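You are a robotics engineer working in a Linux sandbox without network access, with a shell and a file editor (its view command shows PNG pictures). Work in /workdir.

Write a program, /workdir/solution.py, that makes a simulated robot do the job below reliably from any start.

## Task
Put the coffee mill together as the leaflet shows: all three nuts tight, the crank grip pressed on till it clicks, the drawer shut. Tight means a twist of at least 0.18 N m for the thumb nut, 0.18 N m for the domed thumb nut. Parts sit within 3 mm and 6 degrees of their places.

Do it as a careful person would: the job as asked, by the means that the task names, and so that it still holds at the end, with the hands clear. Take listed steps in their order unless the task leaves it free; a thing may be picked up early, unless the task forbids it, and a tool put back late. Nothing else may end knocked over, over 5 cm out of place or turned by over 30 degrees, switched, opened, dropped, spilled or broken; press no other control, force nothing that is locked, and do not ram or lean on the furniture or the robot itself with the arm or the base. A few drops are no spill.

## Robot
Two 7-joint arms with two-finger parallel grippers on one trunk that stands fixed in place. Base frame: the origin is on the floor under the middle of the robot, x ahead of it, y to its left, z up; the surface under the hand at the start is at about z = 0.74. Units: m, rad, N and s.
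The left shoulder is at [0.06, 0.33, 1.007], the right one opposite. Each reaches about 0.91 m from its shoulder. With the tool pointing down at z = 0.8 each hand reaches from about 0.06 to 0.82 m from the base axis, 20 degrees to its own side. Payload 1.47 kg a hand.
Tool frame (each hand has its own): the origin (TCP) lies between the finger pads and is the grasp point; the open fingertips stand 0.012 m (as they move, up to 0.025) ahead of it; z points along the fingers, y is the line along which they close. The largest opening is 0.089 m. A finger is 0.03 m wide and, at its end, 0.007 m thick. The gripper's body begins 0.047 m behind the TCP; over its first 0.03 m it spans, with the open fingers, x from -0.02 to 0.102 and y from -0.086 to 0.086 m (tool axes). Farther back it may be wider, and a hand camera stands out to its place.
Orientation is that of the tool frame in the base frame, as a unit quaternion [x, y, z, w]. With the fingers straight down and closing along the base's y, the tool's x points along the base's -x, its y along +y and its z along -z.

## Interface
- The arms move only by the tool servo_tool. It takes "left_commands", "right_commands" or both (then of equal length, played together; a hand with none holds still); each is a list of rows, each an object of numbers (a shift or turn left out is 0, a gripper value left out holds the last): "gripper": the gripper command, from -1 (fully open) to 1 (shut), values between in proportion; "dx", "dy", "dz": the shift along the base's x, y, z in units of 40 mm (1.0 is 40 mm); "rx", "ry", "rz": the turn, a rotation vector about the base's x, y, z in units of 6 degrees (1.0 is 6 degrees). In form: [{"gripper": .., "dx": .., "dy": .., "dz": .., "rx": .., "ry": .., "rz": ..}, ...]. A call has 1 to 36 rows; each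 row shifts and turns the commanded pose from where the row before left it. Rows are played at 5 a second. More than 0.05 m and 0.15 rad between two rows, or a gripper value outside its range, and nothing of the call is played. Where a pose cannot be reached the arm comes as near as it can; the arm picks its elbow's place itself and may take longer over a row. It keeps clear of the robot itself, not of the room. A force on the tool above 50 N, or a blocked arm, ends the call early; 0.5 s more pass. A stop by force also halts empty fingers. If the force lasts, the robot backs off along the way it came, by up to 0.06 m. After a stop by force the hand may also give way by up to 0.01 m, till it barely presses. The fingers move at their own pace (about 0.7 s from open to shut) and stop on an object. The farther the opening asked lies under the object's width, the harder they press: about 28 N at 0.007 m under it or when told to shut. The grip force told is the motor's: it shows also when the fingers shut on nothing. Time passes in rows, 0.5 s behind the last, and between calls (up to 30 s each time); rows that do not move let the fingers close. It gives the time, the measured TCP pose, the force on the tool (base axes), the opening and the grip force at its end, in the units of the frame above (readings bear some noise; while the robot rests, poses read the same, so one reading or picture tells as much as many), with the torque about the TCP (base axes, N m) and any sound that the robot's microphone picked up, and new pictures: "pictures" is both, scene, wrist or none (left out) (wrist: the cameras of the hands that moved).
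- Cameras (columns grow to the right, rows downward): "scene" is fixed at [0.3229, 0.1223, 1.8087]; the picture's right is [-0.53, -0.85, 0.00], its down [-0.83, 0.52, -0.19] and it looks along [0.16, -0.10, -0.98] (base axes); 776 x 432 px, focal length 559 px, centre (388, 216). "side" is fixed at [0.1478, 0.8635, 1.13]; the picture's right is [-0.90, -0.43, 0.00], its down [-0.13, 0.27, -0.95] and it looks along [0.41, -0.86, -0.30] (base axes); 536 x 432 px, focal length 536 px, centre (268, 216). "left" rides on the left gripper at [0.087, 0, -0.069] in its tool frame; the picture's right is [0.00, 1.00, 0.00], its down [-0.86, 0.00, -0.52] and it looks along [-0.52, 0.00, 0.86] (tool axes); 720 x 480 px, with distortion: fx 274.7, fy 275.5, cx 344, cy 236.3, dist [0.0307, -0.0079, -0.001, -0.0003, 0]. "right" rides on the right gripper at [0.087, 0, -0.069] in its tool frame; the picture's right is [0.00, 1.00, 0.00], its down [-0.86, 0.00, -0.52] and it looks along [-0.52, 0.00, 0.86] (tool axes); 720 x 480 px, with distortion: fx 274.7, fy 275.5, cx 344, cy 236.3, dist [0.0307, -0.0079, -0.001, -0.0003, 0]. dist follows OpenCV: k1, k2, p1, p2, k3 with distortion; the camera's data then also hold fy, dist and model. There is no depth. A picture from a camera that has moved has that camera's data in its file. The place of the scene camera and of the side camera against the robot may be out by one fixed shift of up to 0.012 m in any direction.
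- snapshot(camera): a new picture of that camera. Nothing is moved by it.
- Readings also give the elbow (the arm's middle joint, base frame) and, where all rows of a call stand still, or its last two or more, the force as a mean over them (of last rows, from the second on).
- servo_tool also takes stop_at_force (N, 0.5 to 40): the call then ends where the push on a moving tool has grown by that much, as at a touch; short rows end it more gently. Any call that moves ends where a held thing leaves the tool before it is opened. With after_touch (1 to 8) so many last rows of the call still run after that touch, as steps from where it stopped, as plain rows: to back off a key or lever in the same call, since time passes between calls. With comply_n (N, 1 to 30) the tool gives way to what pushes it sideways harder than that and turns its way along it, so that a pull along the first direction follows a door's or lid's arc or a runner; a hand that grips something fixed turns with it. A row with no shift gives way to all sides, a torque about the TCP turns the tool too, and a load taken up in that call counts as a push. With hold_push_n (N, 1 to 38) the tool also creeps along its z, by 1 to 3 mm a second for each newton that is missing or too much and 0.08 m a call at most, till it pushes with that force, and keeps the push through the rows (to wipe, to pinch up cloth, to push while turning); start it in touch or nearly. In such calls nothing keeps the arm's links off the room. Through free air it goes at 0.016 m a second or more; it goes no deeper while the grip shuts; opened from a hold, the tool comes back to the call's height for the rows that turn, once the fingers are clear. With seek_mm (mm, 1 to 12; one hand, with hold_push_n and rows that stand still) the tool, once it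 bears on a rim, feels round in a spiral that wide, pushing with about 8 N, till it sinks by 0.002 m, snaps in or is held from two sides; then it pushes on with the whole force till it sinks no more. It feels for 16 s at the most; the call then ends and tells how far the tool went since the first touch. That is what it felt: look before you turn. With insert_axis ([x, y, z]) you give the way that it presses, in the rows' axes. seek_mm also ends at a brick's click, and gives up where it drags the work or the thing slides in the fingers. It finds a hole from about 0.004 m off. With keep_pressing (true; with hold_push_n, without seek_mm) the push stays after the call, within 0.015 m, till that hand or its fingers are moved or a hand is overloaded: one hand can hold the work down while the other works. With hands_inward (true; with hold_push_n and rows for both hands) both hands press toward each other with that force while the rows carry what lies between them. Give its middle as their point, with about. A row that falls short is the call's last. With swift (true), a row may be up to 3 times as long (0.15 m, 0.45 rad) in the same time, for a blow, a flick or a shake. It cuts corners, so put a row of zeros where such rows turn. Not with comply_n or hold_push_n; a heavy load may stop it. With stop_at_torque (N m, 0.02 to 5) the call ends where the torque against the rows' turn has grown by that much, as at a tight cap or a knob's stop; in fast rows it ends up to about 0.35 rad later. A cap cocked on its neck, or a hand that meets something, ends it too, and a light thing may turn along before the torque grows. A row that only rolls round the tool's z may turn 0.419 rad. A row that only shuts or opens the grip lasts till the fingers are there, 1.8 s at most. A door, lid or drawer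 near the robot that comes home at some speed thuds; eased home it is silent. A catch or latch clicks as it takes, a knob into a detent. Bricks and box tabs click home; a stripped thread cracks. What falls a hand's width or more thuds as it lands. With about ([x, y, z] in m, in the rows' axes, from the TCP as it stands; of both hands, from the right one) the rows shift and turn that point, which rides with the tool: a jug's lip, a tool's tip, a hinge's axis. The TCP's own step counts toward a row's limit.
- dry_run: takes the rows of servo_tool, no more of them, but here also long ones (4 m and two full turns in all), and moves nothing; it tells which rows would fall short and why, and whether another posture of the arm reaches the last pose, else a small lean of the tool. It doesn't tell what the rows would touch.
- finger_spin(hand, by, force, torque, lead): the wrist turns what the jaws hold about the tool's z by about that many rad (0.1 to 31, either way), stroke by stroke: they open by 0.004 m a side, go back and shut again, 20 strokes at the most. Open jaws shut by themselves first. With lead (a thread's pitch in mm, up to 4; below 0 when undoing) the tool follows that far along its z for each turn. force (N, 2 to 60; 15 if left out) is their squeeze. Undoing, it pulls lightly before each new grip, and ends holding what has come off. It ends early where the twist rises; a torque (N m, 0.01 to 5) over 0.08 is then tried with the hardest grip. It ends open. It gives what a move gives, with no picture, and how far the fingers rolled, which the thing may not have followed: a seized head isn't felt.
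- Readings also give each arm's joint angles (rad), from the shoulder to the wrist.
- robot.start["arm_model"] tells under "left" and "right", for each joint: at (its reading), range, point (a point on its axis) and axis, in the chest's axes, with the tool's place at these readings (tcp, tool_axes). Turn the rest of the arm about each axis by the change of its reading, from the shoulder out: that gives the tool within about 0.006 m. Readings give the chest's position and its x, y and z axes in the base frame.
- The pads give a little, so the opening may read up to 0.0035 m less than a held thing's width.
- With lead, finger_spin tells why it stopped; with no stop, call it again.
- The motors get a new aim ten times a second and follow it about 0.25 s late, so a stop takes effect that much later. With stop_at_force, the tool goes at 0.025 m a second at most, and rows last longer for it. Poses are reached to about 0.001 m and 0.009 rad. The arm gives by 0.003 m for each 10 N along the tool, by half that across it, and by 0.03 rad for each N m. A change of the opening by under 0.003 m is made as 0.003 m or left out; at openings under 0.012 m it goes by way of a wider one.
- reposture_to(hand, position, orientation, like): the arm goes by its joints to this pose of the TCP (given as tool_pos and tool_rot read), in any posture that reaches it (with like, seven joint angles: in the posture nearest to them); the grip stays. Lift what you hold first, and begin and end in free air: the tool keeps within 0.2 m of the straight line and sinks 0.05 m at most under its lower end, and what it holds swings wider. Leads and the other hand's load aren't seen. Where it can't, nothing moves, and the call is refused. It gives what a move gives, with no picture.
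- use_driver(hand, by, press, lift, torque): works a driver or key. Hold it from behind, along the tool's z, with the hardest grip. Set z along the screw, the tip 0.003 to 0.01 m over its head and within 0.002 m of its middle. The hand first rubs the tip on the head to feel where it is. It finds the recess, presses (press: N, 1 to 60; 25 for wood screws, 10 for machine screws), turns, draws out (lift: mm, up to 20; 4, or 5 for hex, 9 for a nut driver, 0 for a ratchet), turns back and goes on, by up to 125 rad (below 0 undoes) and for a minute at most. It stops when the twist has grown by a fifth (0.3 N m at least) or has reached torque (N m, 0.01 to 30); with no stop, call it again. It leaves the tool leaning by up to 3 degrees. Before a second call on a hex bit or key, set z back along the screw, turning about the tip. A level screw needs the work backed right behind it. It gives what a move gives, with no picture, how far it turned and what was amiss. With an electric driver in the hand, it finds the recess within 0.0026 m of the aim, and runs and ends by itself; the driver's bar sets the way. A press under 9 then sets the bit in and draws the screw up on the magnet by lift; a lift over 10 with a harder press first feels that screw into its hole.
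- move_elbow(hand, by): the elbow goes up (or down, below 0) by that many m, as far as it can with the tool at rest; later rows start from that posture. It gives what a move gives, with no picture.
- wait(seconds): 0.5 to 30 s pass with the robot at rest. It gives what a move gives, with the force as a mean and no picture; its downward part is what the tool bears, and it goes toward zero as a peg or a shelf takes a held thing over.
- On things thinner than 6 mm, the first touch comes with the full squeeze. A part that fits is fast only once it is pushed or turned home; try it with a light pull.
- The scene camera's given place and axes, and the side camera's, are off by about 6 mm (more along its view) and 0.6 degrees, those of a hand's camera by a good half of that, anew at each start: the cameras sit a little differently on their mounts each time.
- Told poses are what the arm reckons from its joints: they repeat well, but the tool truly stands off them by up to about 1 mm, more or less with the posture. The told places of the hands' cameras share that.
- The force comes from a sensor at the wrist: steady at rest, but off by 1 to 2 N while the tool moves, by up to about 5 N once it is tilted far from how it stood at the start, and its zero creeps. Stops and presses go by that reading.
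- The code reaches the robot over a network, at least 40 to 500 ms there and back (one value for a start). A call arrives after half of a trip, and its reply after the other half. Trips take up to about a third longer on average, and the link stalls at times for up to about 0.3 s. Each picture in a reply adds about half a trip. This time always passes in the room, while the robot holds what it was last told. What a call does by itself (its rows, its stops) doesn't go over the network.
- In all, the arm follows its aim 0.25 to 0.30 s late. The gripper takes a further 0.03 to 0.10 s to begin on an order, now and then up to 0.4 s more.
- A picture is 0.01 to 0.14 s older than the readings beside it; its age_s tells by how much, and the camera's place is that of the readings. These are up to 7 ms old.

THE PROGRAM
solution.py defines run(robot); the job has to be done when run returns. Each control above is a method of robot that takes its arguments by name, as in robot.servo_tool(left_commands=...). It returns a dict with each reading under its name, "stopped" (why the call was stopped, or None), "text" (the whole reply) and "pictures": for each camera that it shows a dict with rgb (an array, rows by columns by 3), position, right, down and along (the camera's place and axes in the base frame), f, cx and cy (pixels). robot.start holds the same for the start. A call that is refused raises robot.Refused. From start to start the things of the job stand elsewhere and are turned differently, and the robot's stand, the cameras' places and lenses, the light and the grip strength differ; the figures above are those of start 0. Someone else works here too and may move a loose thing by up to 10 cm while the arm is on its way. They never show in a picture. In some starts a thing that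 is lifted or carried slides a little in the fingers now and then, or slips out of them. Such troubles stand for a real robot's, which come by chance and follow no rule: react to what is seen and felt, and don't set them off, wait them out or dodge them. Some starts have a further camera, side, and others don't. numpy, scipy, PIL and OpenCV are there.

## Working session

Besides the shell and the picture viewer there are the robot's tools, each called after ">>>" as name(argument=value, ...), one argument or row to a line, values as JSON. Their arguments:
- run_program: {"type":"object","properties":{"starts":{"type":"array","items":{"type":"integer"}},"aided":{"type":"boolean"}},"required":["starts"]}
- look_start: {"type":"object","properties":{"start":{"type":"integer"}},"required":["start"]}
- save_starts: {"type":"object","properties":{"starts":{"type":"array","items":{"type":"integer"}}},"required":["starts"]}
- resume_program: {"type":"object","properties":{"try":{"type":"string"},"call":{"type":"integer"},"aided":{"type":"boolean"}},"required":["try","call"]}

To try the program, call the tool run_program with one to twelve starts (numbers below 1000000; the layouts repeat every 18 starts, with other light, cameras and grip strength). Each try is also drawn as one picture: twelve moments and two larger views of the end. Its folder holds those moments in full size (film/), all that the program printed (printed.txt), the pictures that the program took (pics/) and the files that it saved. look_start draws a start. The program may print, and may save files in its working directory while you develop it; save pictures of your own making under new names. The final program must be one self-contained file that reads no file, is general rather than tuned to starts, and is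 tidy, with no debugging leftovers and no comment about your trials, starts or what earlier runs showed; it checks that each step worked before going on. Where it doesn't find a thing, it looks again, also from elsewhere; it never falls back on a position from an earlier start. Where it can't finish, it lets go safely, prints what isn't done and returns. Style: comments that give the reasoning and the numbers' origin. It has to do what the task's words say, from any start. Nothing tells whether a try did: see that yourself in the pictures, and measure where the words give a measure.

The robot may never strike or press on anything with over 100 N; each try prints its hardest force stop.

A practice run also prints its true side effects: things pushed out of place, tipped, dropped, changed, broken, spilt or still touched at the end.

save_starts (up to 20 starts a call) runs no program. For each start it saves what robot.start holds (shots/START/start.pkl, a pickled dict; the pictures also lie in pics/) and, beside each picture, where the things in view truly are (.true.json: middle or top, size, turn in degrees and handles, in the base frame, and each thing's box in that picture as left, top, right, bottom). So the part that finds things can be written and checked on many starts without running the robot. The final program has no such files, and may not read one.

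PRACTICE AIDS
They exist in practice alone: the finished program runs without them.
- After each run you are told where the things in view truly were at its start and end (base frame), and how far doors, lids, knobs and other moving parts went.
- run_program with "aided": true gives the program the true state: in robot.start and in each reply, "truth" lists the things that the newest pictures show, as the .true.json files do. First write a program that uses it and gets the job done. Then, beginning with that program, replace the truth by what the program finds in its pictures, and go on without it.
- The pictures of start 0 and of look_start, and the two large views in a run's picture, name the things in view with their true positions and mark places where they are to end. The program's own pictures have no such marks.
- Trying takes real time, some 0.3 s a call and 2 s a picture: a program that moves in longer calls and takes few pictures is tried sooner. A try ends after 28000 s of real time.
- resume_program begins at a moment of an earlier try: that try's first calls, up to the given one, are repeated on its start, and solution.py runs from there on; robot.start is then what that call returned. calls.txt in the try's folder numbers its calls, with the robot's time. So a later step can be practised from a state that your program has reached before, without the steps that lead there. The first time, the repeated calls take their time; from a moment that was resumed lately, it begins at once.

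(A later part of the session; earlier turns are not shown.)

```bash
cd /workdir; cat src/c_see.py; cat dev/hook.py dev/trace.py dev/mk.sh
```

```text
# ---------------------------------------------------------------- pictures

def finger_reach(width):
    """How far the fingertips stand ahead of the TCP: they swing on 55 mm links as they close."""
    return 0.0246 - (0.055 - math.sqrt(0.055 ** 2 - (width / 2 - 0.009) ** 2))


def finger_corners(width):
    """Corners of the convex pieces of both fingers, pad and links, in the tool frame."""
    tip, inner = finger_reach(width), width / 2
    sections = [[(0.015, 0, 0.007, 0), (0.015, 0, 0.009, -0.02), (0.015, 0, 0.012, -0.039)],
                [(0.016, 0.002, 0.014, -0.034), (0.019, 0, 0.034, -0.052), (0.019, 0, 0.04, -0.075)]]
    return [np.array([(sx * x, side * (inner + y), tip + z) for x, *ys, z in piece for y in ys for sx in (-1, 1)])
            for piece in sections for side in (-1, 1)]


def sample(image, pixels):
    """Values of the image at pixel positions (..., 2), interpolated."""
    flat = pixels.reshape(-1, 2).astype(np.float32)
    padded = np.resize(flat, (len(flat) // 1000 + 1, 1000, 2))
    values = cv2.remap(image, padded, None, cv2.INTER_LINEAR, borderMode=cv2.BORDER_REPLICATE)
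    return values.reshape(-1, *image.shape[2:])[:len(flat)].reshape(pixels.shape[:-1] + image.shape[2:])


def doubled(ways):
    """Unit vectors at twice their angle, which makes opposite ways alike."""
    return np.stack([ways[..., 0] ** 2 - ways[..., 1] ** 2, 2 * ways[..., 0] * ways[..., 1]], -1)


class Eye:
    """What is learnt of a hand's camera: how it sits off its told place, and how it tints."""

    def __init__(self):
        self.mount = np.eye(4)
        self.wood = np.ones(3, np.float32)


# The hand cameras in the tool frame, from the task: right, down, along and place.
CAMERA = shift(0.0868, 0, -0.069) @ turn(Y, -31.14 * DEG) @ turn(Z, 90 * DEG)


# Each material's usual colour and its spread, against the table's wood under the same light:
# the logarithms of brightness, of red over green and of green over blue.
COLOURS = {
    "wood": ((0.1, 0, 0), (0.7, 0.11, 0.13)), "beech": ((-0.3, 0.07, 0.07), (0.9, 0.12, 0.16)),
    "walnut": ((-1.9, 0.18, -0.1), (0.6, 0.2, 0.3)), "red": ((-1.7, 1.45, -0.43), (0.9, 0.4, 0.3)),
    "brass": ((-1.0, 0.07, 1.25), (1.0, 0.25, 0.45)), "steel": ((-0.1, -0.4, -0.66), (0.9, 0.2, 0.24)),
    "iron": ((-2.3, -0.3, -0.62), (0.9, 0.25, 0.25)), "black": ((-1.7, -0.41, -0.7), (0.55, 0.16, 0.18)),
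    "ceramic": ((0.4, -0.38, -0.56), (0.8, 0.11, 0.12)), "white": ((0.6, -0.42, -0.63), (0.8, 0.11, 0.12)),
    "grey": ((0.05, -0.5, -0.78), (0.6, 0.13, 0.13)), "paper": ((0.95, -0.41, -0.63), (0.5, 0.11, 0.11)),
}


class View:
    """One picture of a hand's camera, without distortion and in linear light."""

    def __init__(self, picture, eye, width):
        self.eye, self.width = eye, width
        self.told = shift(picture["position"])
        self.told[:3, :3] = Rotation.from_matrix(
            np.column_stack([picture[axis] for axis in ("right", "down", "along")])).as_matrix()
        self.focal = np.array([picture["f"], picture.get("fy", picture["f"])])
        self.centre = np.array([picture["cx"], picture["cy"]])
        self.size = np.array(picture["rgb"].shape[1::-1])
        lens = np.array([[self.focal[0], 0, self.centre[0]], [0, self.focal[1], self.centre[1]], [0, 0, 1]])
        source = cv2.initUndistortRectifyMap(lens, np.array(picture.get("dist", np.zeros(5)), float), None, lens,
                                             tuple(self.size.tolist()), cv2.CV_32FC2)[0]
        linear = (picture["rgb"].astype(np.float32) / 255) ** 2.2
        self.light = cv2.GaussianBlur(cv2.remap(linear, source, None, cv2.INTER_CUBIC), (0, 0), 0.6).clip(0)
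        self.outside = ((source < 3) | (source > self.size - 4)).any(-1)
        self.outside[-int(0.1 * self.size[1]):] = True      # the palm fills the lowest tenth
        fingers = np.zeros(self.outside.shape, np.uint8)
        for corners in finger_corners(width):
            seen = carry(inverse(CAMERA @ eye.mount), corners)
            cv2.fillConvexPoly(fingers, cv2.convexHull(self.pixels(seen).astype(np.int32)), 1)
        self.fingers = cv2.dilate(fingers, np.ones((15, 15))) > 0

    @property
    def pose(self):
        return self.told @ self.eye.mount

    def from_tool(self):
        """The same picture in the tool's frame, where a held part stands still."""
        view = copy.copy(self)
        view.told = CAMERA
        return view

    def pixels(self, seen):
        return seen[..., :2] / np.maximum(seen[..., 2:], 0.01) * self.focal + self.centre

    def project(self, points):
        return self.pixels(carry(inverse(self.pose), points))

    def scale(self, points):
        """Pixels for each mm at the points."""
        return self.focal[0] * MM / np.maximum(norm(points - self.pose[:3, 3]), 0.08)

    def motion(self, points):
        """Pixels moved for each metre that the points move: (n, 2, 3)."""
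        seen, axes = carry(inverse(self.pose), points), self.pose[:3, :3].T
        return (axes[:2] - (seen[:, :2] / seen[:, 2:])[..., None] * axes[2]) * (self.focal / seen[:, 2:])[..., None]

    def shows(self, points):
        """Which points lie in the picture and aren't behind the gripper."""
        seen = carry(inverse(self.pose), points)
        column, row = np.moveaxis(np.clip(self.pixels(seen), 0, self.size - 1).astype(int), -1, 0)
        between_pads = np.abs(carry(CAMERA @ self.eye.mount, seen)[..., 1]) < self.width / 2 - 1.5 * MM
        return (seen[..., 2] > 0.04) & ~self.outside[row, column] & (between_pads | ~self.fingers[row, column])

    @functools.lru_cache(14)
    def field(self, blur):
        """Edge directions as doubled angles, so that both polarities add up; length 0 to 1."""
        tone = cv2.log(self.light / self.eye.wood + 0.05)
        gx, gy = (cv2.Sobel(tone, -1, *order, scale=1 / 8) for order in ((1, 0), (0, 1)))
        xx, yy, xy = (cv2.transform(a * b, np.full((1, 3), 1 / 3)) for a, b in ((gx, gx), (gy, gy), (gx, gy)))
        field = np.dstack([xx - yy, 2 * xy]) / (xx + yy + 0.06 ** 2)[..., None]     # 6 % a pixel is half an edge
        field[self.outside] = 0
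        return cv2.GaussianBlur(field, (0, 0), blur)

    @functools.lru_cache(8)
    def rings(self, radius):
        """How well the edges round each pixel run in a ring of about that many pixels."""
        span = np.arange(-int(1.6 * radius), int(1.6 * radius) + 1)
        way = grid(span, span)[..., ::-1]
        ring = np.exp(-0.5 * ((norm(way) / radius - 1.05) / 0.2) ** 2)
        kernel = doubled(unit(way)) * ring[..., None] / ring.sum()
        return sum(cv2.filter2D(self.field(0.7)[..., k], -1, kernel[..., k]) for k in (0, 1))

    @functools.lru_cache(20)
    def likeness(self, material):
        """How much each pixel looks like the material, from 0 to 1."""
        mixes = np.array([[1 / 3, 1 / 3, 1 / 3], [1, -1, 0], [0, 1, -1]])
        usual, spread = np.array(COLOURS[material])
        off = cv2.transform(cv2.log(self.light / self.eye.wood + 0.02), np.c_[mixes, -usual] / spread[:, None])
        return 1 / (1 + cv2.transform(off ** 2, np.full((1, 3), 1 / 6)) ** 2)


class Thing:
    """A part or a piece of the surroundings, with the pose where it was last seen."""

    def __init__(self, kind, shape, pose):
        self.kind, self.shape, self.pose = kind, shape, pose
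        self.riders = []        # the parts that are mounted on it

    def move(self, pose):
        for rider in self.riders:
            rider.pose = pose @ inverse(self.pose) @ rider.pose
        self.pose = pose

    def at(self, pose):
        twin = Thing(self.kind, self.shape, self.pose)
        twin.riders = [rider.at(rider.pose) for rider in self.riders]
        twin.move(pose)
        return twin

    @property
    def parts(self):
        return [self, *self.riders]

    @property
    def middle(self):
        return carry(self.pose, self.shape.middle)

    @property
    def skin(self):
        return carry(self.pose, self.shape.skin)

    def distance(self, points):
        return self.shape.distance(carry(inverse(self.pose), points))


RAY_STEPS = np.cumsum(np.linspace(1.5, 7, 48)) * MM      # fine near the point, 0.2 m in all


def in_sight(view, thing, points, outward, others):
    """Which points of the thing's surface the camera sees."""
    start = points + outward * thing.shape.cell
    ray = unit(view.pose[:3, 3] - start)
    clear = view.shows(points)
    for other in {thing, *others}:
        towards = other.middle - start
        along = (towards * ray).sum(-1)
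        near = clear & (norm(towards - along.clip(0, RAY_STEPS[-1])[:, None] * ray) < other.shape.radius)
        if near.any():
            steps = RAY_STEPS[RAY_STEPS < along[near].max() + other.shape.radius]
            passed = start[near, None] + ray[near, None] * steps[:, None]
            clear[near] = (other.distance(passed) > 0).all(-1)
    return clear


def visible_edges(view, thing, others=(), pitch=2.5):
    """Points on the edges that the camera sees, some pixels apart, and the edges' normals in the picture."""
    point, tangent, first, second = thing.shape.edges.transpose(1, 0, 2)
    ray = carry(inverse(thing.pose), view.pose[:3, 3]) - point
    chosen = np.flatnonzero((first * ray).sum(-1) * (second * ray).sum(-1) <= 0)
    share = 2 * thing.shape.cell * view.focal[0] / norm(ray[chosen]) / pitch
    chosen = chosen[np.arange(len(chosen)) * 0.618034 % 1 < share]      # the golden ratio thins evenly
    axes = thing.pose[:3, :3].T
    points = carry(thing.pose, point[chosen])
    clear = np.flatnonzero(in_sight(view, thing, points, thing.shape.edge_out[chosen] @ axes, others))
    # Edges that fall together in the picture count once.
    clear = clear[np.unique(np.rint(view.project(points[clear]) / pitch) @ (1, 1000), return_index=True)[1]]
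    along = unit(np.einsum("nij,nj->ni", view.motion(points[clear]), tangent[chosen[clear]] @ axes))
    return points[clear], along[:, ::-1] * (-1, 1)


def visible_skin(view, thing, others=(), most=200):
    """Points on the faces that the camera sees, and their materials."""
    points = carry(thing.pose, thing.shape.skin[:most])
    outward = thing.shape.skin_out[:most] @ thing.pose[:3, :3].T
    facing = np.flatnonzero((outward * unit(view.pose[:3, 3] - points)).sum(-1) > 0.3)
    chosen = facing[in_sight(view, thing, points[facing], outward[facing], others)]
    return points[chosen], thing.shape.materials[chosen]


def edges_across(view, points, normals, half):
    """The picture's edges along each point's normal: how many pixels off, and how clear (0 to 1)."""
    steps = np.arange(-half - 1, half + 2)
    strip = view.project(points)[:, None] + steps[:, None] * normals[:, None]
    aside = normals[:, None, ::-1] * (-1, 1)
    left, right = (sample(view.light, strip + side * aside) / view.eye.wood for side in (-1, 1))
    level = ndimage.uniform_filter1d((left + right).mean(-1) / 2, 7, axis=1, mode="nearest") + 0.05
    slope = np.sqrt((np.gradient((left + right) / 2, axis=1) ** 2).mean(-1))
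    contrast = (slope ** 2 - (((right - left) / 2) ** 2).mean(-1)).clip(0) / level ** 2
    before, here, after = slope[:, :-2], slope[:, 1:-1], slope[:, 2:]
    peak = (here >= before) & (here > after)
    offsets = steps[1:-1] + peak * (after - before) / (2 * (2 * here - before - after).clip(1e-9))
    return offsets, peak * (contrast / (contrast + 0.06 ** 2))[:, 1:-1]


def doubt(place, angle):
    """The information of a pose that is known to so many mm and degrees."""
    return np.diag(1 / np.r_[np.ones(3) * place * MM, np.ones(3) * angle * DEG] ** 2)


def fit(things, views, others=(), spreads=(2.5, 1), prior=doubt(5, 10), eyes=()):
    """Moves the things, and the given eyes on their mounts, till the edges lie on those in the views.

    In each round every point is drawn to the picture's edges near it, within a spread (mm) that narrows
    to under a pixel. Each view may be off by half a millimetre, as the arm's told pose is. Gives the
    evidence: how much of the pictures' edges is explained, less a charge for edges that don't show.
    """
    starts, mounts = [thing.pose for thing in things], [eye.mount for eye in eyes]
    count = 6 * (len(things) + len(eyes))
    step = np.zeros(count + 2 * len(views))
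    known = block_diag(*[prior] * len(things), *[doubt(5, 0.5)] * len(eyes), np.eye(2 * len(views)) / (0.5 * MM) ** 2)
    for spread in spreads:
        half = int(2 * spread * max(view.scale(thing.middle) for view in views for thing in things)) + 3
        found = []
        for (k, thing), (j, view) in itertools.product(enumerate(things), enumerate(views)):
            points, normals = map(np.vstack, zip(*(visible_edges(view, part, (*thing.parts, *others))
                                                   for part in thing.parts)))
            if len(points) < 5:
                continue
            push = np.einsum("ni,nij->nj", normals, view.motion(points))
            rows, axes = np.zeros((len(points), len(step))), view.told[:3, :3]
            rows[:, 6 * k:6 * k + 6] = np.hstack([push, np.cross(points - thing.pose[:3, 3], push)])
            rows[:, count + 2 * j:count + 2 * j + 2] = push @ axes[:, :2]
            if view.eye in eyes:
                first = 6 * (len(things) + eyes.index(view.eye))
                rows[:, first:first + 6] = -np.hstack([push @ axes, np.cross(points - view.pose[:3, 3], push) @ axes])
            found.append((rows, *edges_across(view, points, normals, half), spread * view.scale(points)[:, None]))
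        if not found:
            return 0
        rows, offsets, clarity, widest = map(np.vstack, zip(*found))
        moved = np.hstack([difference(thing.pose, start) for thing, start in zip(things, starts)]
                          + [difference(eye.mount, mount) for eye, mount in zip(eyes, mounts)] + [0, 0] * len(views))
        step[:count] = 0
        for width in np.geomspace(np.maximum(widest, 1), 0.8, 14):
            merit = clarity * np.exp(-0.5 * ((offsets - (rows @ step)[:, None]) / width) ** 2)
            # 0.3 stands for "no edge here"; neighbouring points share their errors, so each counts a third.
            shares = merit / (merit.sum(1, keepdims=True) + 0.3) / 3
            step = np.linalg.solve(rows.T @ (rows * shares.sum(1)[:, None]) + known,
                                   rows.T @ (shares * offsets).sum(1) - known @ moved)
        for thing, change in zip(things, step[:count].reshape(-1, 6)):
            thing.move(nudged(thing.pose, change))
        for eye, change in zip(eyes, step[:count].reshape(-1, 6)[len(things):]):
            eye.mount = nudged(eye.mount, change)
    return (merit.max(1) - 0.35).sum()


# ---- dev hook
import pickle, time, os, traceback
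np.set_printoptions(precision=4, suppress=True, linewidth=200)
_T0 = time.process_time()
_STATE = {'t': 0, 'n': 0, 'truth': {}, 'calls': 0, 'bench': None}
def log(*a):
    with open('log.txt', 'a') as f: f.write(f"[{_STATE['calls']} {_STATE['t']:.0f}s] " + ' '.join(map(str, a)) + '\n')
_KIND = {'coffee mill body':'body','burr spindle':'spindle','ring burr':'ring','red hopper':'hopper','white bush':'bush','thrust washer':'washer','crank':'crank','grounds drawer':'drawer','thumb nut':'nut','domed thumb nut':'dome','crank grip':'grip','coffee mill leaflet':'leaflet'}
def _kind(t):
    if t['name'] == 'grey drying board': return 'big board' if max(t['size']) > 0.3 else 'small board'
    return _KIND.get(t['name'])
class _Spy:
    def __init__(s, r): s.r = r; s.start = r.start; s.Refused = r.Refused; _STATE['last'] = None
    def __getattr__(s, name):
        def call(**kw):
            _STATE['calls'] += 1
            o = getattr(s.r, name)(**kw)
            if 't' in o: _STATE['t'] = o['t']
            if name == 'snapshot':
                _STATE['last'] = o['pictures'][kw['camera']]; _STATE['truth'] = o.get('truth') or []
            odd = {k: v for k, v in o.items() if k not in ('text', 'pictures', 'truth', 't') and not k.startswith(('left_', 'right_', 'chest')) and 'joints allow' not in k and 'so far' not in k and v and 'asked' not in str(v)}
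            if odd: log('   !', name, str(odd)[:330])
            return o
        return call
_look = Arm.look
def _dump_look(arm):
    v = _look(arm); v.number = _STATE['n']; _STATE['n'] += 1; b = _STATE['bench']
    pic = dict(_STATE['last']); pic['rgb'] = cv2.imencode('.png', pic['rgb'])[1]
    pickle.dump(dict(pic=pic, hand=arm.name, width=arm.width, mount=arm.eye.mount, wood=arm.eye.wood, tool=arm.tool, joints=arm.joints, truth=_STATE['truth'], call=_STATE['calls'],
                     label=_STATE.get('label'), held=arm.part and arm.part.kind, grasp=arm.grasp, taken=arm.taken, things=[(t.kind, t.pose) for t in b.things]), open(f'v{v.number:03d}.pkl', 'wb'))
    return v
Arm.look = _dump_look
_init = Bench.__init__
def _init2(s, robot): _STATE['bench'] = s; _init(s, robot)
Bench.__init__ = _init2
def verr(thing):
    T = [t for t in _STATE['truth'] if _kind(t) == thing.kind]
    if not T: return f'{thing.middle} lean {lean(thing.pose)/DEG:.0f}'
    t = min(T, key=lambda t: norm(thing.middle - t['centre']))
    return f"err {np.round((thing.middle - t['centre']) * 1000, 1)} lean {lean(thing.pose)/DEG:.0f}/{t['tilt']}" + ('' if thing.shape.turned else f" yaw {wrap(heading(thing.pose)/DEG - t['yaw'], 360):.1f}")
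RESUME = None
def _wrap(cls, name, after=None, before=None):
    f = getattr(cls, name)
    def g(*a, **k):
        if before: before(*a, **k)
        try: r = f(*a, **k)
        except Trouble as e:
            if not hasattr(e, 'seen'): e.seen = 1; log('TROUBLE in', name, e)
            raise
        if after: after(r, *a, **k)
        return r
    setattr(cls, name, g)
def _label(name):
    def f(s, *a, **k): _STATE['label'] = (name, next((x.kind for x in a if isinstance(x, Thing)), None))
    return f
def _mm(v): return np.round(np.array(v) * 1000, 1)
def _desc(arm, t): return f"{arm.name[0]} t{np.degrees(norm(swing(t))):.0f} s{Posture(arm.shoulder,t).spin/DEG:.0f}"
_search = search
def search(thing, place, views, known, tries=4, hunches=()):
    r = _search(thing, place, views, known, tries, hunches)
    if tries > 4: log('  close', thing.kind, f'{r[0]:.2f}', verr(r[1]))
    return r
_fit_held = fit_held
def fit_held(part, taken, last, view):
    r = _fit_held(part, taken, last, view); d = difference(inverse(r[1]), inverse(taken)); _STATE['held'] = f'held {r[0]:.2f} {_mm(d[:3])} {np.round(d[3:]/DEG,1)}'
    return r
def _rel(a, b):
    T = [[t for t in _STATE['truth'] if _kind(t) == x.kind] for x in (a, b)]
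    if not all(T): return ''
    ta, tb = (min(t, key=lambda t: norm(x.middle - t['centre'])) for t, x in zip(T, (a, b)))
    return f"rel {_mm((a.middle - ta['centre']) - (b.middle - tb['centre']))}"
_wrap(Job, 'survey', lambda r, s: log('survey', ' | '.join(f'{t.kind} {_mm(t.middle).round()}' for t in s.things), 'cpu', round(time.process_time() - _T0)), _label('survey'))
_wrap(Job, 'locate', None, _label('locate'))
_wrap(Job, 'orient_mill', lambda r, s: log('  mill', _mm(s.mill.pose[:2, 3]), verr(s.mill)), _label('orient'))
_wrap(Job, 'choose', lambda c, s, part, g, here, there: log('  plan', part.kind, _desc(s.arms[c[0]], here.way(c)[0] @ g.frames[c[1]]), '>', _desc(s.arms[c[0]], there.way(c)[0] @ g.frames[c[1]]), f'{here.costs[c]:.0f}+{there.costs[c]:.0f}+{g.costs[c[1]]:.0f}'))
_wrap(Job, 'pick', lambda arm, s, *a: log('  picked w', _mm(arm.width), 'F', arm.force), _label('pick'))
_wrap(Job, 'put', lambda r, s, arm, pose, o: log('  put', _mm(pose[:3, 3]), f'lean {lean(pose)/DEG:.0f}', _STATE.get('held')), _label('put'))
_wrap(Job, 'sight', lambda r, s, arm, base: log('  sight', _STATE['held'], verr(arm.part), f"| base {_STATE['m'][base.kind]:.2f}", verr(base), _rel(arm.part, base)), _label('sight'))
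_wrap(Job, 'work_in', lambda r, s, arm, pose: log('  work_in', r, _mm(arm.part.pose[:3, 3] - pose[:3, 3]), 'F', arm.force))
_match = match
def match(thing, views, others):
    r = _match(thing, views, others); _STATE['match'] = (r, thing.pose); _STATE.setdefault('m', {})[thing.kind] = r; return r
def _seated(r, s, part, base, seat, slack=0):
    m, p = _STATE['match']; d = difference(p, raised(base.pose @ seat, slack))
    log('  seated', r, part.kind, f'{m:.2f}', _mm(d[:3]), np.round(d[3:] / DEG), f"| mill {_STATE['m']['body']:.2f}", verr(s.mill))
_wrap(Job, 'is_seated', _seated, _label('seated'))
_settle = Arm.settle
def _settle2(arm, goal):
    errs = []; mv = arm.move
    def m(*a, **k): errs.append(difference(goal, arm.tool)); return mv(*a, **k)
    arm.move = m
    try: _settle(arm, goal)
    finally: del arm.move
    errs.append(difference(goal, arm.tool))
    with open('settle.txt', 'a') as f: f.write(repr(np.round(np.array(errs) * 1000, 2).tolist()) + '\n')
Arm.settle = _settle2
_wrap(Job, 'screw', lambda r, s, *a: log('  screwed', len(_STATE['tz']), ''.join(x if isinstance(x, str) else f' {x}' for x in _STATE.pop('tz'))[-110:]))
_wrap(Job, 'follow_crank', lambda r, s, v: log('  crank at', round(wrap(heading(s.part('crank').pose) - heading(s.mill.pose)) / DEG, 1), verr(s.part('crank'))))
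_wrap(Job, 'swing_round', lambda r, s, *a: log('  stroke', round(r[1] / DEG)))
_wrap(Job, 'fork_crank', lambda r, s: log('  fork', _desc(s.right, s.right.tool), s.right.joints.round(2)))
for _n in ('line_up', 'mount', 'install', 'fetch', 'locate_mill', 'look_round', 'descend', 'press_grip', 'install_drawer', 'place_body', 'put_aside', 'back_off'): _wrap(Job, _n)
_send = Arm.send
def _send2(arm, steps, width=None, **o):
    before = arm.tool; r = _send(arm, steps, width, **o)
    if len(steps) == 1 and steps[0][5] == -2 * DEG: _STATE.setdefault('tz', []).append(round(arm.torque[2] * 100))
    elif 'stop_at_torque' in o: _STATE.setdefault('tz', []).append('S' if r else 's')
    elif 'seek_mm' in o or 'hold_push_n' in o or r:
        log('    .', ','.join(o), r, _mm(arm.tool[:3, 3] - before[:3, 3]), f'z {arm.tool[2,3]*1000:.1f} yaw {yaw(arm.tool)/DEG:.0f}', 'F', arm.force, 'Tz', arm.torque[2], f'w {arm.width*1000:.1f}')
    return r
Arm.send = _send2
_reaches = Arm.reaches
Arm.reaches = lambda arm, poses: _reaches(arm, poses)
def _save(job, k):
    th = lambda t: (t.kind, t.pose)
    pickle.dump(dict(k=k, things=[th(t) for t in job.things], riders=[th(t) for t in job.mill.riders], eyes=[a.eye.__dict__ for a in job.arms], bare=job.bare, top=job.top, near=job.near), open(f'state{k:02d}.pkl', 'wb'))
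def run(robot):
    job = Job(_Spy(robot)); first = 0; steps = job.steps()
    if RESUME:
        D = pickle.load(open(RESUME, 'rb')); first = D['k']; mk = lambda l: [Thing(k, job.shapes[k], p) for k, p in l]
        riders = mk(D['riders']); job.things = riders + mk(D['things']); job.mill = [t for t in job.things if t.kind == 'body'][0]; job.bare, job.top, job.near = D['bare'], D['top'], D.get('near', D['top'])
        for a, e in zip(job.arms, D['eyes']): a.eye.__dict__.update(e)
        job.views = [job.left.look()]; job.reserved = job.mill.pose
    if 'probe' in globals():
        for x in riders: job.note(x, True)
        return probe(job)
    for k, (name, *call) in enumerate(steps):
        if k < first:
            for x in call:
                if any(x is r for r in riders): job.note(x, True)
            continue
        if k: _save(job, k)
        log('STEP', k, name, 'cpu', round(time.process_time() - _T0))
        if k > globals().get('LAST', 99): break
        try: job.persist(*call)
        except Trouble as e: log('GAVE UP', e); print('gave up', name); break
        except Exception: log(traceback.format_exc()); raise
    else: print('done')
    try: job.persist(job.finish)
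    except Trouble as e: log('not clear', e)
    log('END cpu', round(time.process_time() - _T0))
cd /workdir
if [ "$1" = final ]; then cat src/*.py > solution.py; else cat src/*.py dev/hook.py dev/${1:-trace}.py > solution.py; fi
python -c "import ast;ast.parse(open('/workdir/solution.py').read())"; wc -l solution.py
```

```bash
cd /workdir; cat dev/probe.py; cut -c1-200 runs/034_start65/log.txt | head -50; cat dev/probe.sh dev/lg.sh
```

```text
def probe(job):
    nut = job.loose('nut')[0]; job.note(nut, True)
    job.locate_mill(job.look_round(job.mill))
    nut.move(job.mill.pose @ shift(-STUD * MM, -STUD * MM, 0.097))
    old = Arm.send
    def send(arm, steps, width=None, **o):
        r = old(arm, steps, width, **o)
        log('  s', len(steps), ','.join(o), _mm(arm.tool[:3, 3] - nut.pose[:3, 3]), f'yaw {yaw(arm.tool)/DEG:.0f}', 'F', arm.force, 'T', arm.torque, f'w {arm.width*1000:.1f}')
        return r
    Arm.send = send
    job.screw(nut)
    job.left.look(); log([(t['centre'], t['yaw']) for t in _STATE['truth'] if _kind(t) == 'body'])
    job.park(job.left); Arm.send = old
    job.look_round(job.mill, 1); log([(t['centre'], t['yaw']) for t in _STATE['truth'] if _kind(t) == 'body'])
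[12 758s]   stroke 70
[14 761s]   s 9  [ 0.1 -0.3 80.5] yaw -93 F [ 0.1 -0.3 -0.4] T [0.05 0.03 0.  ] w 33.5
[15 762s]   s 1  [ 0.3 -0.2 80.3] yaw -93 F [ 0.1  0.  -0.7] T [ 0.    0.03 -0.01] w 33.5
[16 763s]   s 1  [-0.4  0.9 80.6] yaw -93 F [ 0.1  0.  -0.6] T [ 0.    0.02 -0.01] w 33.5
[17 764s]   s 1  [-0.2 -0.8 80.5] yaw -93 F [-0.1  0.  -0.6] T [-0.01 -0.01 -0.01] w 33.5
[18 765s]   s 1  [ 0.3 -0.1 80.3] yaw -93 F [ 0.1 -0.2 -0.6] T [0.04 0.01 0.  ] w 33.5
[19 768s]   s 12 stop_at_force [ 0.2  0.2 25.8] yaw -93 F [ 0.3 -0.1 -0.4] T [ 0.02  0.06 -0.01] w 33.5
[20 769s]   s 1  [-0.1  0.2 24.9] yaw -93 F [ 0.2 -0.2 -0.6] T [ 0.03  0.02 -0.02] w 24.5
[21 770s]   s 4 stop_at_torque [-0.3  0.4 24.7] yaw -163 F [-1.3  1.5 -0.6] T [-0.02 -0.02 -0.01] w 24.5
[22 773s]   s 7  [-0.1  0.3 25.5] yaw -93 F [-1.9  0.5 -0.6] T [-0.03  0.02 -0.02] w 24.5
[23 775s]   s 4 stop_at_torque [-0.3  0.4 25.4] yaw -163 F [-0.3  0.2 -0.6] T [-0.02  0.01 -0.02] w 24.5
[24 778s]   s 7  [-0.1  0.2 25.6] yaw -93 F [-0.6  0.6 -0.5] T [-0.03  0.01  0.02] w 24.8
[25 779s]   s 4 stop_at_torque [-0.4  0.4 25.4] yaw -163 F [-2.3  1.6  0.2] T [ 0.   -0.02  0.01] w 24.8
[26 782s]   s 7  [-0.   0.6 25.7] yaw -93 F [-0.7  0.1 -0.3] T [ 0.01  0.02 -0.02] w 24.5
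[27 784s]   s 4 stop_at_torque [ 0.1  0.5 25.5] yaw -163 F [ 0.1  0.1 -0.4] T [ 0.01  0.02 -0.01] w 24.5
[28 786s]   s 7  [-0.1  0.1 25.3] yaw -93 F [ 0.4  0.  -0.4] T [-0.01  0.02 -0.02] w 24.5
[29 788s]   s 4 stop_at_torque [-0.5  0.4 25.1] yaw -163 F [-4.2  0.3  0.6] T [-0.03 -0.01  0.01] w 24.5
[30 792s]   s 7  [-0.   0.5 25.5] yaw -93 F [-0.6  1.4  0.2] T [ 0.04  0.06 -0.01] w 24.8
[31 793s]   s 4 stop_at_torque [-0.1  0.5 25.3] yaw -163 F [ 0.3  0.7 -0.6] T [-0.05  0.01 -0.01] w 24.8
[32 796s]   s 7  [-0.1  0.4 25.3] yaw -93 F [ 0.4  0.  -0.5] T [0.01 0.04 0.02] w 24.5
[33 797s]   s 4 stop_at_torque [-0.3  0.5 25.2] yaw -163 F [ 0.4  0.  -0.6] T [-0.02  0.07  0.01] w 24.5
[34 800s]   s 7  [-0.1  0.1 25.3] yaw -93 F [ 0.7 -0.6 -0.4] T [-0.06  0.04  0.01] w 24.5
[35 802s]   s 4 stop_at_torque [-0.6  0.4 25.1] yaw -163 F [ 0.3  0.  -0.5] T [-0.05  0.07  0.01] w 24.5
[36 804s]   s 7  [-0.   0.5 25.2] yaw -93 F [ 0.2  0.1 -0.3] T [-0.01  0.04  0.01] w 24.8
[37 806s]   s 4 stop_at_torque [-0.1  0.5 25. ] yaw -163 F [ 0.   0.2 -0.5] T [-0.04  0.03 -0.01] w 24.8
[38 809s]   s 7  [-0.   0.5 25.4] yaw -93 F [-0.1  0.1 -0.1] T [-0.02 -0.03  0.01] w 24.5
[39 810s]   s 4 stop_at_torque [-0.1  0.5 25.2] yaw -163 F [ 0.   0.  -0.1] T [-0.02  0.02 -0.02] w 24.5
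[40 813s]   s 7  [-0.2  0.2 25.9] yaw -93 F [ 0.5  0.7 -0.4] T [-0.02 -0.03  0.01] w 24.5
[41 814s]   s 4 stop_at_torque [-0.6  0.6 25.7] yaw -163 F [-0.3  0.7 -0.5] T [-0.01 -0.01 -0.03] w 24.5
[42 817s]   s 7  [-0.1 -0.1 25.7] yaw -93 F [-0.2 -0.7  0.4] T [-0.01  0.01  0.01] w 24.8
[43 819s]   s 4 stop_at_torque [-0.9  0.3 25.6] yaw -163 F [-0.2  0.6 -0.3] T [-0.05 -0.01 -0.04] w 24.8
[44 822s]   s 7  [-0.7  0.4 25.1] yaw -93 F [-2.3  1.4  0.4] T [ 0.   -0.06  0.01] w 24.5
[45 823s]   s 4 stop_at_torque [-1.5  0.9 24.8] yaw -163 F [-2.1  1.8  0.3] T [-0.05 -0.04  0.01] w 24.5
[46 826s]   s 7  [-0.6  0.2 25. ] yaw -93 F [-2.5 -0.2 -0.3] T [-0.01  0.03  0.01] w 24.5
[47 827s]   s 4 stop_at_torque [-1.6  0.8 24.9] yaw -163 F [-4.6  0.8  0.8] T [-0.01 -0.01  0.01] w 24.5
[48 830s]   s 7  [-0.8  0.5 25.3] yaw -93 F [ 0.1 -0.5 -0.5] T [-0.02  0.02  0.  ] w 24.8
[49 832s]   s 4 stop_at_torque [-1.4  0.9 25.3] yaw -163 F [-2.3  1.4  0.3] T [-0.03 -0.03  0.01] w 24.8
[50 835s]   s 7  [-0.5  0.6 25.6] yaw -93 F [-0.7  1.2 -0.1] T [0.01 0.04 0.01] w 24.5
[51 836s]   s 4 stop_at_torque [-1.   1.1 25.3] yaw -163 F [-2.3  2.2  0.3] T [0.   0.01 0.02] w 24.5
[52 839s]   s 7  [-0.6  0.  25.7] yaw -93 F [ 0.3  0.1 -0.3] T [-0.06  0.04  0.02] w 24.8
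[53 840s]   s 4 stop_at_torque [-1.9  0.8 25.3] yaw -163 F [-3.5  1.   0.8] T [-0.05  0.03  0.02] w 24.8
[54 844s]   s 7  [-1.1  0.6 25.6] yaw -92 F [ 0.9  0.4 -0.2] T [ 0.   -0.01  0.01] w 24.8
[55 845s]   s 4 stop_at_torque [-2.   1.4 25.3] yaw -163 F [-2.   2.2  0.3] T [-0.08 -0.05  0.01] w 24.8
[56 848s]   s 7  [-1.   0.5 25.6] yaw -92 F [-0.8  0.5 -0.2] T [-0.04  0.02  0.  ] w 24.5
[57 850s]   s 4 stop_at_torque [-2.   1.3 25.4] yaw -163 F [-2.5  2.   0.3] T [-0.07  0.    0.02] w 24.5
[58 852s]   s 7  [-1.   0.1 25.8] yaw -93 F [ 0.6 -0.1 -0.7] T [-0.04  0.04  0.01] w 24.8
[59 854s]   s 4 stop_at_torque [-2.3  1.2 25.7] yaw -163 F [-2.5  2.1  0.3] T [-0.04 -0.03  0.01] w 24.8
[60 857s]   s 7  [-1.8  0.2 25.5] yaw -93 F [-1.2  1.3  0. ] T [-0.02 -0.03  0.03] w 24.8
[61 858s]   s 4 stop_at_torque [-3.1  1.6 25.7] yaw -163 F [-4.2  3.5  0.7] T [-0.05  0.02  0.02] w 24.8
[62 861s]   s 7  [-1.6  0.3 24.4] yaw -93 F [ 1.3 -0.2 -0.5] T [-0.03  0.01  0.01] w 24.0
cd /workdir; sh dev/mk.sh; echo "RESUME='/workdir/runs/$1/state$2.pkl'" >> solution.py; cat dev/probe.py >> solution.py
d=/workdir/runs/$1; grep -v "${2:-\.  False\|\. stop_at_torque False\|since the fir}" $d/log.txt | sed 's/lean 0\/0//g; s/  */ /g' | cut -c1-${W:-190}
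```

```bash
cd /workdir; grep -h -B1 "picked" runs/033_start*/log.txt | grep -v "^--" | paste - - | sed -E 's/\[[0-9]+ [0-9]+s\]//g' | awk '{print $2, $(NF-2),$(NF-1),$NF}' | sort | awk '{a[$1]=a[$1]" "$NF} END{for(k in a) print k, a[k]}' | cut -c1-200
```

```text
spindle  -1.1] -1.3] -1.8] ] -1.3] -1.4] -1.3]
washer  ] ] -1.1] -0.3] -1.1] 0.3]
nut  -10.3] -0.1] ] -0.3] -1.6] ] ] 0.1] -0.7] -0.3] -0.4] -0.9] 0.1] -0.7] 0.7]
hopper  -2.8] ] -2.6] -3.1] -2.9] -3.1] -2.9]
body  ] -8.1] ] -8.6] -8.6] -8.4] -8.1] -8.9]
ring  ] -0.6] -1.1] -0.2] -1.6] -0.6] -0.9]
bush  0.6] -0.7] -0.8] 0.3] 0.3] 0.6]
drawer  ] ] -0.4] 0.2] -0.4] -1.4] -0.8]
crank  ] ] -1.3] -1.4] -0.2] -0.8]
dome  ] -0.2] -1.1] 0.5] -0.9]
grip  -0.6] 0.4] 1.4] -0.8] 0.8]
```

```bash
cd /workdir; W=170 sh dev/lg.sh 033_start66 | sed -n '1,75p'
```

```text
[0 0s] STEP 0 find the parts cpu 5
[51 104s] close spindle 0.31 err [0.4 2.4 2. ] lean 98/101
[62 127s] close drawer 0.47 err [-0.4 -0.7 -2. ] yaw -0.2
[73 156s] close grip 0.44 err [0.2 0.4 0.2] 
[84 172s] close dome 0.38 err [-0.2 1.1 0.2] 
[95 192s] close nut 0.27 err [-0.3 -0.3 -1.3] lean 90/90
[95 192s] survey body [591. 102. 791.] | hopper [ 596. -271. 772.] | leaflet [854. 29. 871.] | big board [ 565. -183. 748.] | small board [567. 339. 744.] | drawer [663. 
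[95 192s] STEP 1 stand the body ready cpu 140
[102 206s] mill [590.9 100.7] err [-0.2 -1.3 -0.4] yaw -0.2
[103 206s] plan body l t0 s-56 > l t0 s52 0+0+1
[112 220s] picked w 46.8 F [-0.6 -0.5 -9. ]
[121 232s] . stop_at_force True [ 0.5 0.8 -24.2] z 843.4 yaw -153 F [-0.4 -0.4 -8.7] Tz 0.0 w 46.8
[123 234s] put [562. 124. 740.] lean 0 held 0.42 [-0.1 3.5 7. ] [-2.8 -0.6 -0.1]
[130 247s] mill [563.3 123.4] err [-0.7 -1.6 -0.5] yaw -0.2
[130 247s] STEP 2 fit the spindle cpu 142
[143 267s] close spindle 0.27 err [1.3 3. 3. ] lean 98/101
[154 299s] close spindle 0.36 err [-0. 1.2 0.4] lean 101/101
[157 320s] plan spindle l t57 s-36 > l t45 s-69 4+2+4
[163 331s] . stop_at_force True [ 0. -0.8 -87.5] z 785.0 yaw 107 F [-0.1 1.4 -0.1] Tz -0.15 w 16.4
[163 331s] TROUBLE in pick something is in the way of the fingers at the spindle
[183 362s] seated False spindle 0.05 [ 4.9 2.9 -0.2] [ 1. -3. 0.] | mill 0.42 err [-1.2 -1.8 -0.5] yaw -0.4
[193 376s] close spindle 0.32 err [-0.2 -0.3 -1.8] lean 101/101
[194 376s] plan spindle l t58 s-37 > l t45 s72 4+2+4
[204 410s] . stop_at_force True [ -0.1 0.4 -87.7] z 786.2 yaw 105 F [0.1 0.9 0.1] Tz -0.15 w 15.6
[204 410s] TROUBLE in pick something is in the way of the fingers at the spindle
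[224 440s] seated False spindle 0.04 [ 4.2 -2.1 -3.3] [-2. -3. 0.] | mill 0.38 err [-1.9 -2.3 -0.4] yaw -0.5
[236 460s] close spindle 0.32 err [-1. 0.4 -1.3] lean 103/101
[240 484s] plan spindle l t59 s-36 > l t45 s-70 4+2+6
[249 497s] . stop_at_force True [ -0.1 -0.4 -91.7] z 783.2 yaw 108 F [-0.3 1.4 -0.2] Tz -0.13 w 16.0
[249 497s] TROUBLE in pick something is in the way of the fingers at the spindle
[269 526s] seated False spindle 0.03 [ 5.4 4. -0.8] [ 0. -4. 0.] | mill 0.45 err [-1.4 -0.6 -0.5] yaw -0.3
[279 542s] close spindle 0.30 err [-0.9 -1.2 -2.6] lean 101/101
[280 542s] plan spindle l t30 s147 > l t75 s-13 3+4+8
[290 573s] picked w 9.2 F [-0.5 0.1 -1.3]
[294 581s] sight held 0.29 [-0.5 0.3 -0.3] [ 0. -0.4 -0.8] err [ 0.7 -2.5 -2.5] lean 1/0 | base 0.54 err [-0.5 -1. -0.3] yaw -0.5 rel [ 1.2 -1.4 -2.2]
[299 586s] sight held 0.28 [-1.6 0.2 -1.8] [ 0.1 -1.9 -0.8] err [ 0.7 -1.9 -3.3] lean 2/1 | base 0.53 err [-0.6 -0.8 -0.3] yaw -0.4 rel [ 1.3 -1.2 -3. ]
[304 593s] . stop_at_force True [ 0.9 0.6 -18.6] z 854.7 yaw 144 F [ 1.4 1. -0.8] Tz -0.34 w 9.2
[304 593s] work_in True [ 0.4 0.1 -3.2] F [ 1.4 1. -0.8]
[312 610s] seated True spindle 0.34 [-0.5 0.6 -2.4] [ 0. -0. -0.] | mill 0.42 err [-1.5 -0.9 -0.7] yaw -0.4
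[312 610s] STEP 3 fit the ring cpu 232
[321 622s] close ring 0.67 err [-1.3 -0.6 -3.2] 
[322 622s] plan ring l t30 s-107 > l t30 s73 1+3+2
[337 642s] picked w 50.1 F [-1.4 -0.3 -0.9]
[341 652s] sight held 0.61 [-1.2 -0.6 1. ] [-0.1 0.5 -0.3] err [-2.7 -1.9 -3.2] lean 0/1 | base 0.33 err [-2.6 -0.8 -1.1] yaw -0.5 rel [-0.1 -1.1 -2.1]
[347 661s] sight held 0.51 [-1.6 -0.7 1.3] [-0.2 0.5 -0.3] err [-2.9 -1.3 -2.8] | base 0.27 err [-3. -0.8 -1.5] yaw -0.3 rel [ 0.1 -0.5 -1.3]
[349 664s] work_in True [-0.2 -0. -0.3] F [-0.5 -0.3 -0.7]
[358 676s] seated True ring 0.62 [ 1.1 0.4 -1.8] [ 0. -0. -0.] | mill 0.40 err [-2.3 -0.3 -1.2] yaw -0.5
[358 676s] STEP 4 fit the hopper cpu 237
[371 698s] close hopper 0.52 err [ 0.1 0.6 -0.3] yaw -179.5
[372 698s] plan hopper r t15 s87 > r t15 s-16 1+1+0
[381 721s] picked w 22.0 F [ 0.4 0.1 -3.1]
[385 728s] sight held 0.42 [-0.5 0. -1.1] [ 0.1 -1.3 0. ] err [0.3 1.4 1.3] lean 1/0 yaw 0.1 | base 0.24 err [-0.3 1.3 -1.2] yaw -0.3 rel [0.6 0.1 2.4]
[388 732s] sight held 0.43 [-0.6 0. -0.6] [ 0. -0.8 -0.1] err [-0.3 0.8 0.7] lean 1/2 yaw -0.0 | base 0.45 err [-1.3 1. -1.3] yaw -0.1 rel [ 1. -0.2 2. ]
[393 744s] . stop_at_force True [ 0. 0.8 -66.8] z 883.3 yaw -154 F [ 0.1 0.2 -1.6] Tz 0.0 w 22.0
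[393 744s] work_in True [ 0.1 -0.3 0.4] F [ 0.1 0.2 -1.6]
[402 760s] seated True hopper 0.53 [ 0. -1.1 -1.6] [-1. -0. -1.] | mill 0.38 err [0.5 0.8 0. ] yaw -0.4
[402 760s] STEP 5 screw a thumb nut on cpu 246
[415 779s] close nut 0.45 err [-0.4 -1.1 -1.3] 
[416 779s] plan nut l t15 s-4 > l t15 s-60 1+1+2
[432 802s] picked w 24.8 F [-0.8 0.4 -0.7]
[436 808s] sight held 0.47 [-0.2 -0.5 1.2] [0.1 0.5 0.7] err [-0.5 -1.7 -1.9] lean 1/0 | base 0.38 err [-1. -1.2 -0.4] yaw -0.5 rel [ 0.4 -0.5 -1.5]
[439 812s] sight held 0.47 [-0.3 -0.5 1.2] [0. 0.4 0.7] err [-1. -1.6 -1.1] lean 0/1 | base 0.40 err [-1. -1.3 -1.2] yaw -0.3 rel [ 0. -0.4 0. ]
[441 816s] . stop_at_force True [ 0.1 0.3 -12.9] z 869.1 yaw 90 F [-0.5 0. 0.3] Tz 0.01 w 24.8
[441 816s] work_in True [0. 0.1 0.4] F [-0.5 0. 0.3]
[450 829s] seated True nut 0.48 [ 0.9 1. -1.3] [ 1. -1. 0.] | mill 0.29 err [-2.2 -1.1 -0.6] yaw -0.5
[450 829s] stroke 75
[527 980s] screwed 37 ssssssssssssssssssssssssssssS 8 15 15 16 24 23 27 31
[535 991s] seated True nut 0.46 [ 0.6 0.7 -1.2] [0. 0. 0.] | mill 0.29 err [-1.5 -0.9 -0.8] yaw -0.2
[535 991s] STEP 6 screw a thumb nut on cpu 253
[545 1008s] close nut 0.31 err [-0.3 -0.3 -1.2] lean 90/90
[546 1008s] plan nut l t45 s8 > l t45 s87 2+3+2
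[561 1030s] picked w 24.1 F [-0.5 0.7 -0.9]
[565 1037s] sight held 0.20 [ 0.2 -0.2 0.9] [-0. -1.3 0.5] err [-0.7 0.2 -1.9] lean 1/1 | base 0.31 err [-2. -3.1 -1.2] yaw -0.1 rel [ 1.3 3.3 -0.7]
[571 1043s] sight held 0.21 [ 0.7 -0.1 0.6] [ 0.1 0.5 -0.1] err [-1.3 -0.3 -1.5] lean 2/0 | base 0.38 err [-2. -3.6 -1.6] yaw -0.1 rel [0.6 3.3 0. ]
[574 1048s] . stop_at_force True [ 0.6 0.1 -8.5] z 860.4 yaw -106 F [-0.4 0. 0.3] Tz 0.05 w 24.1
```

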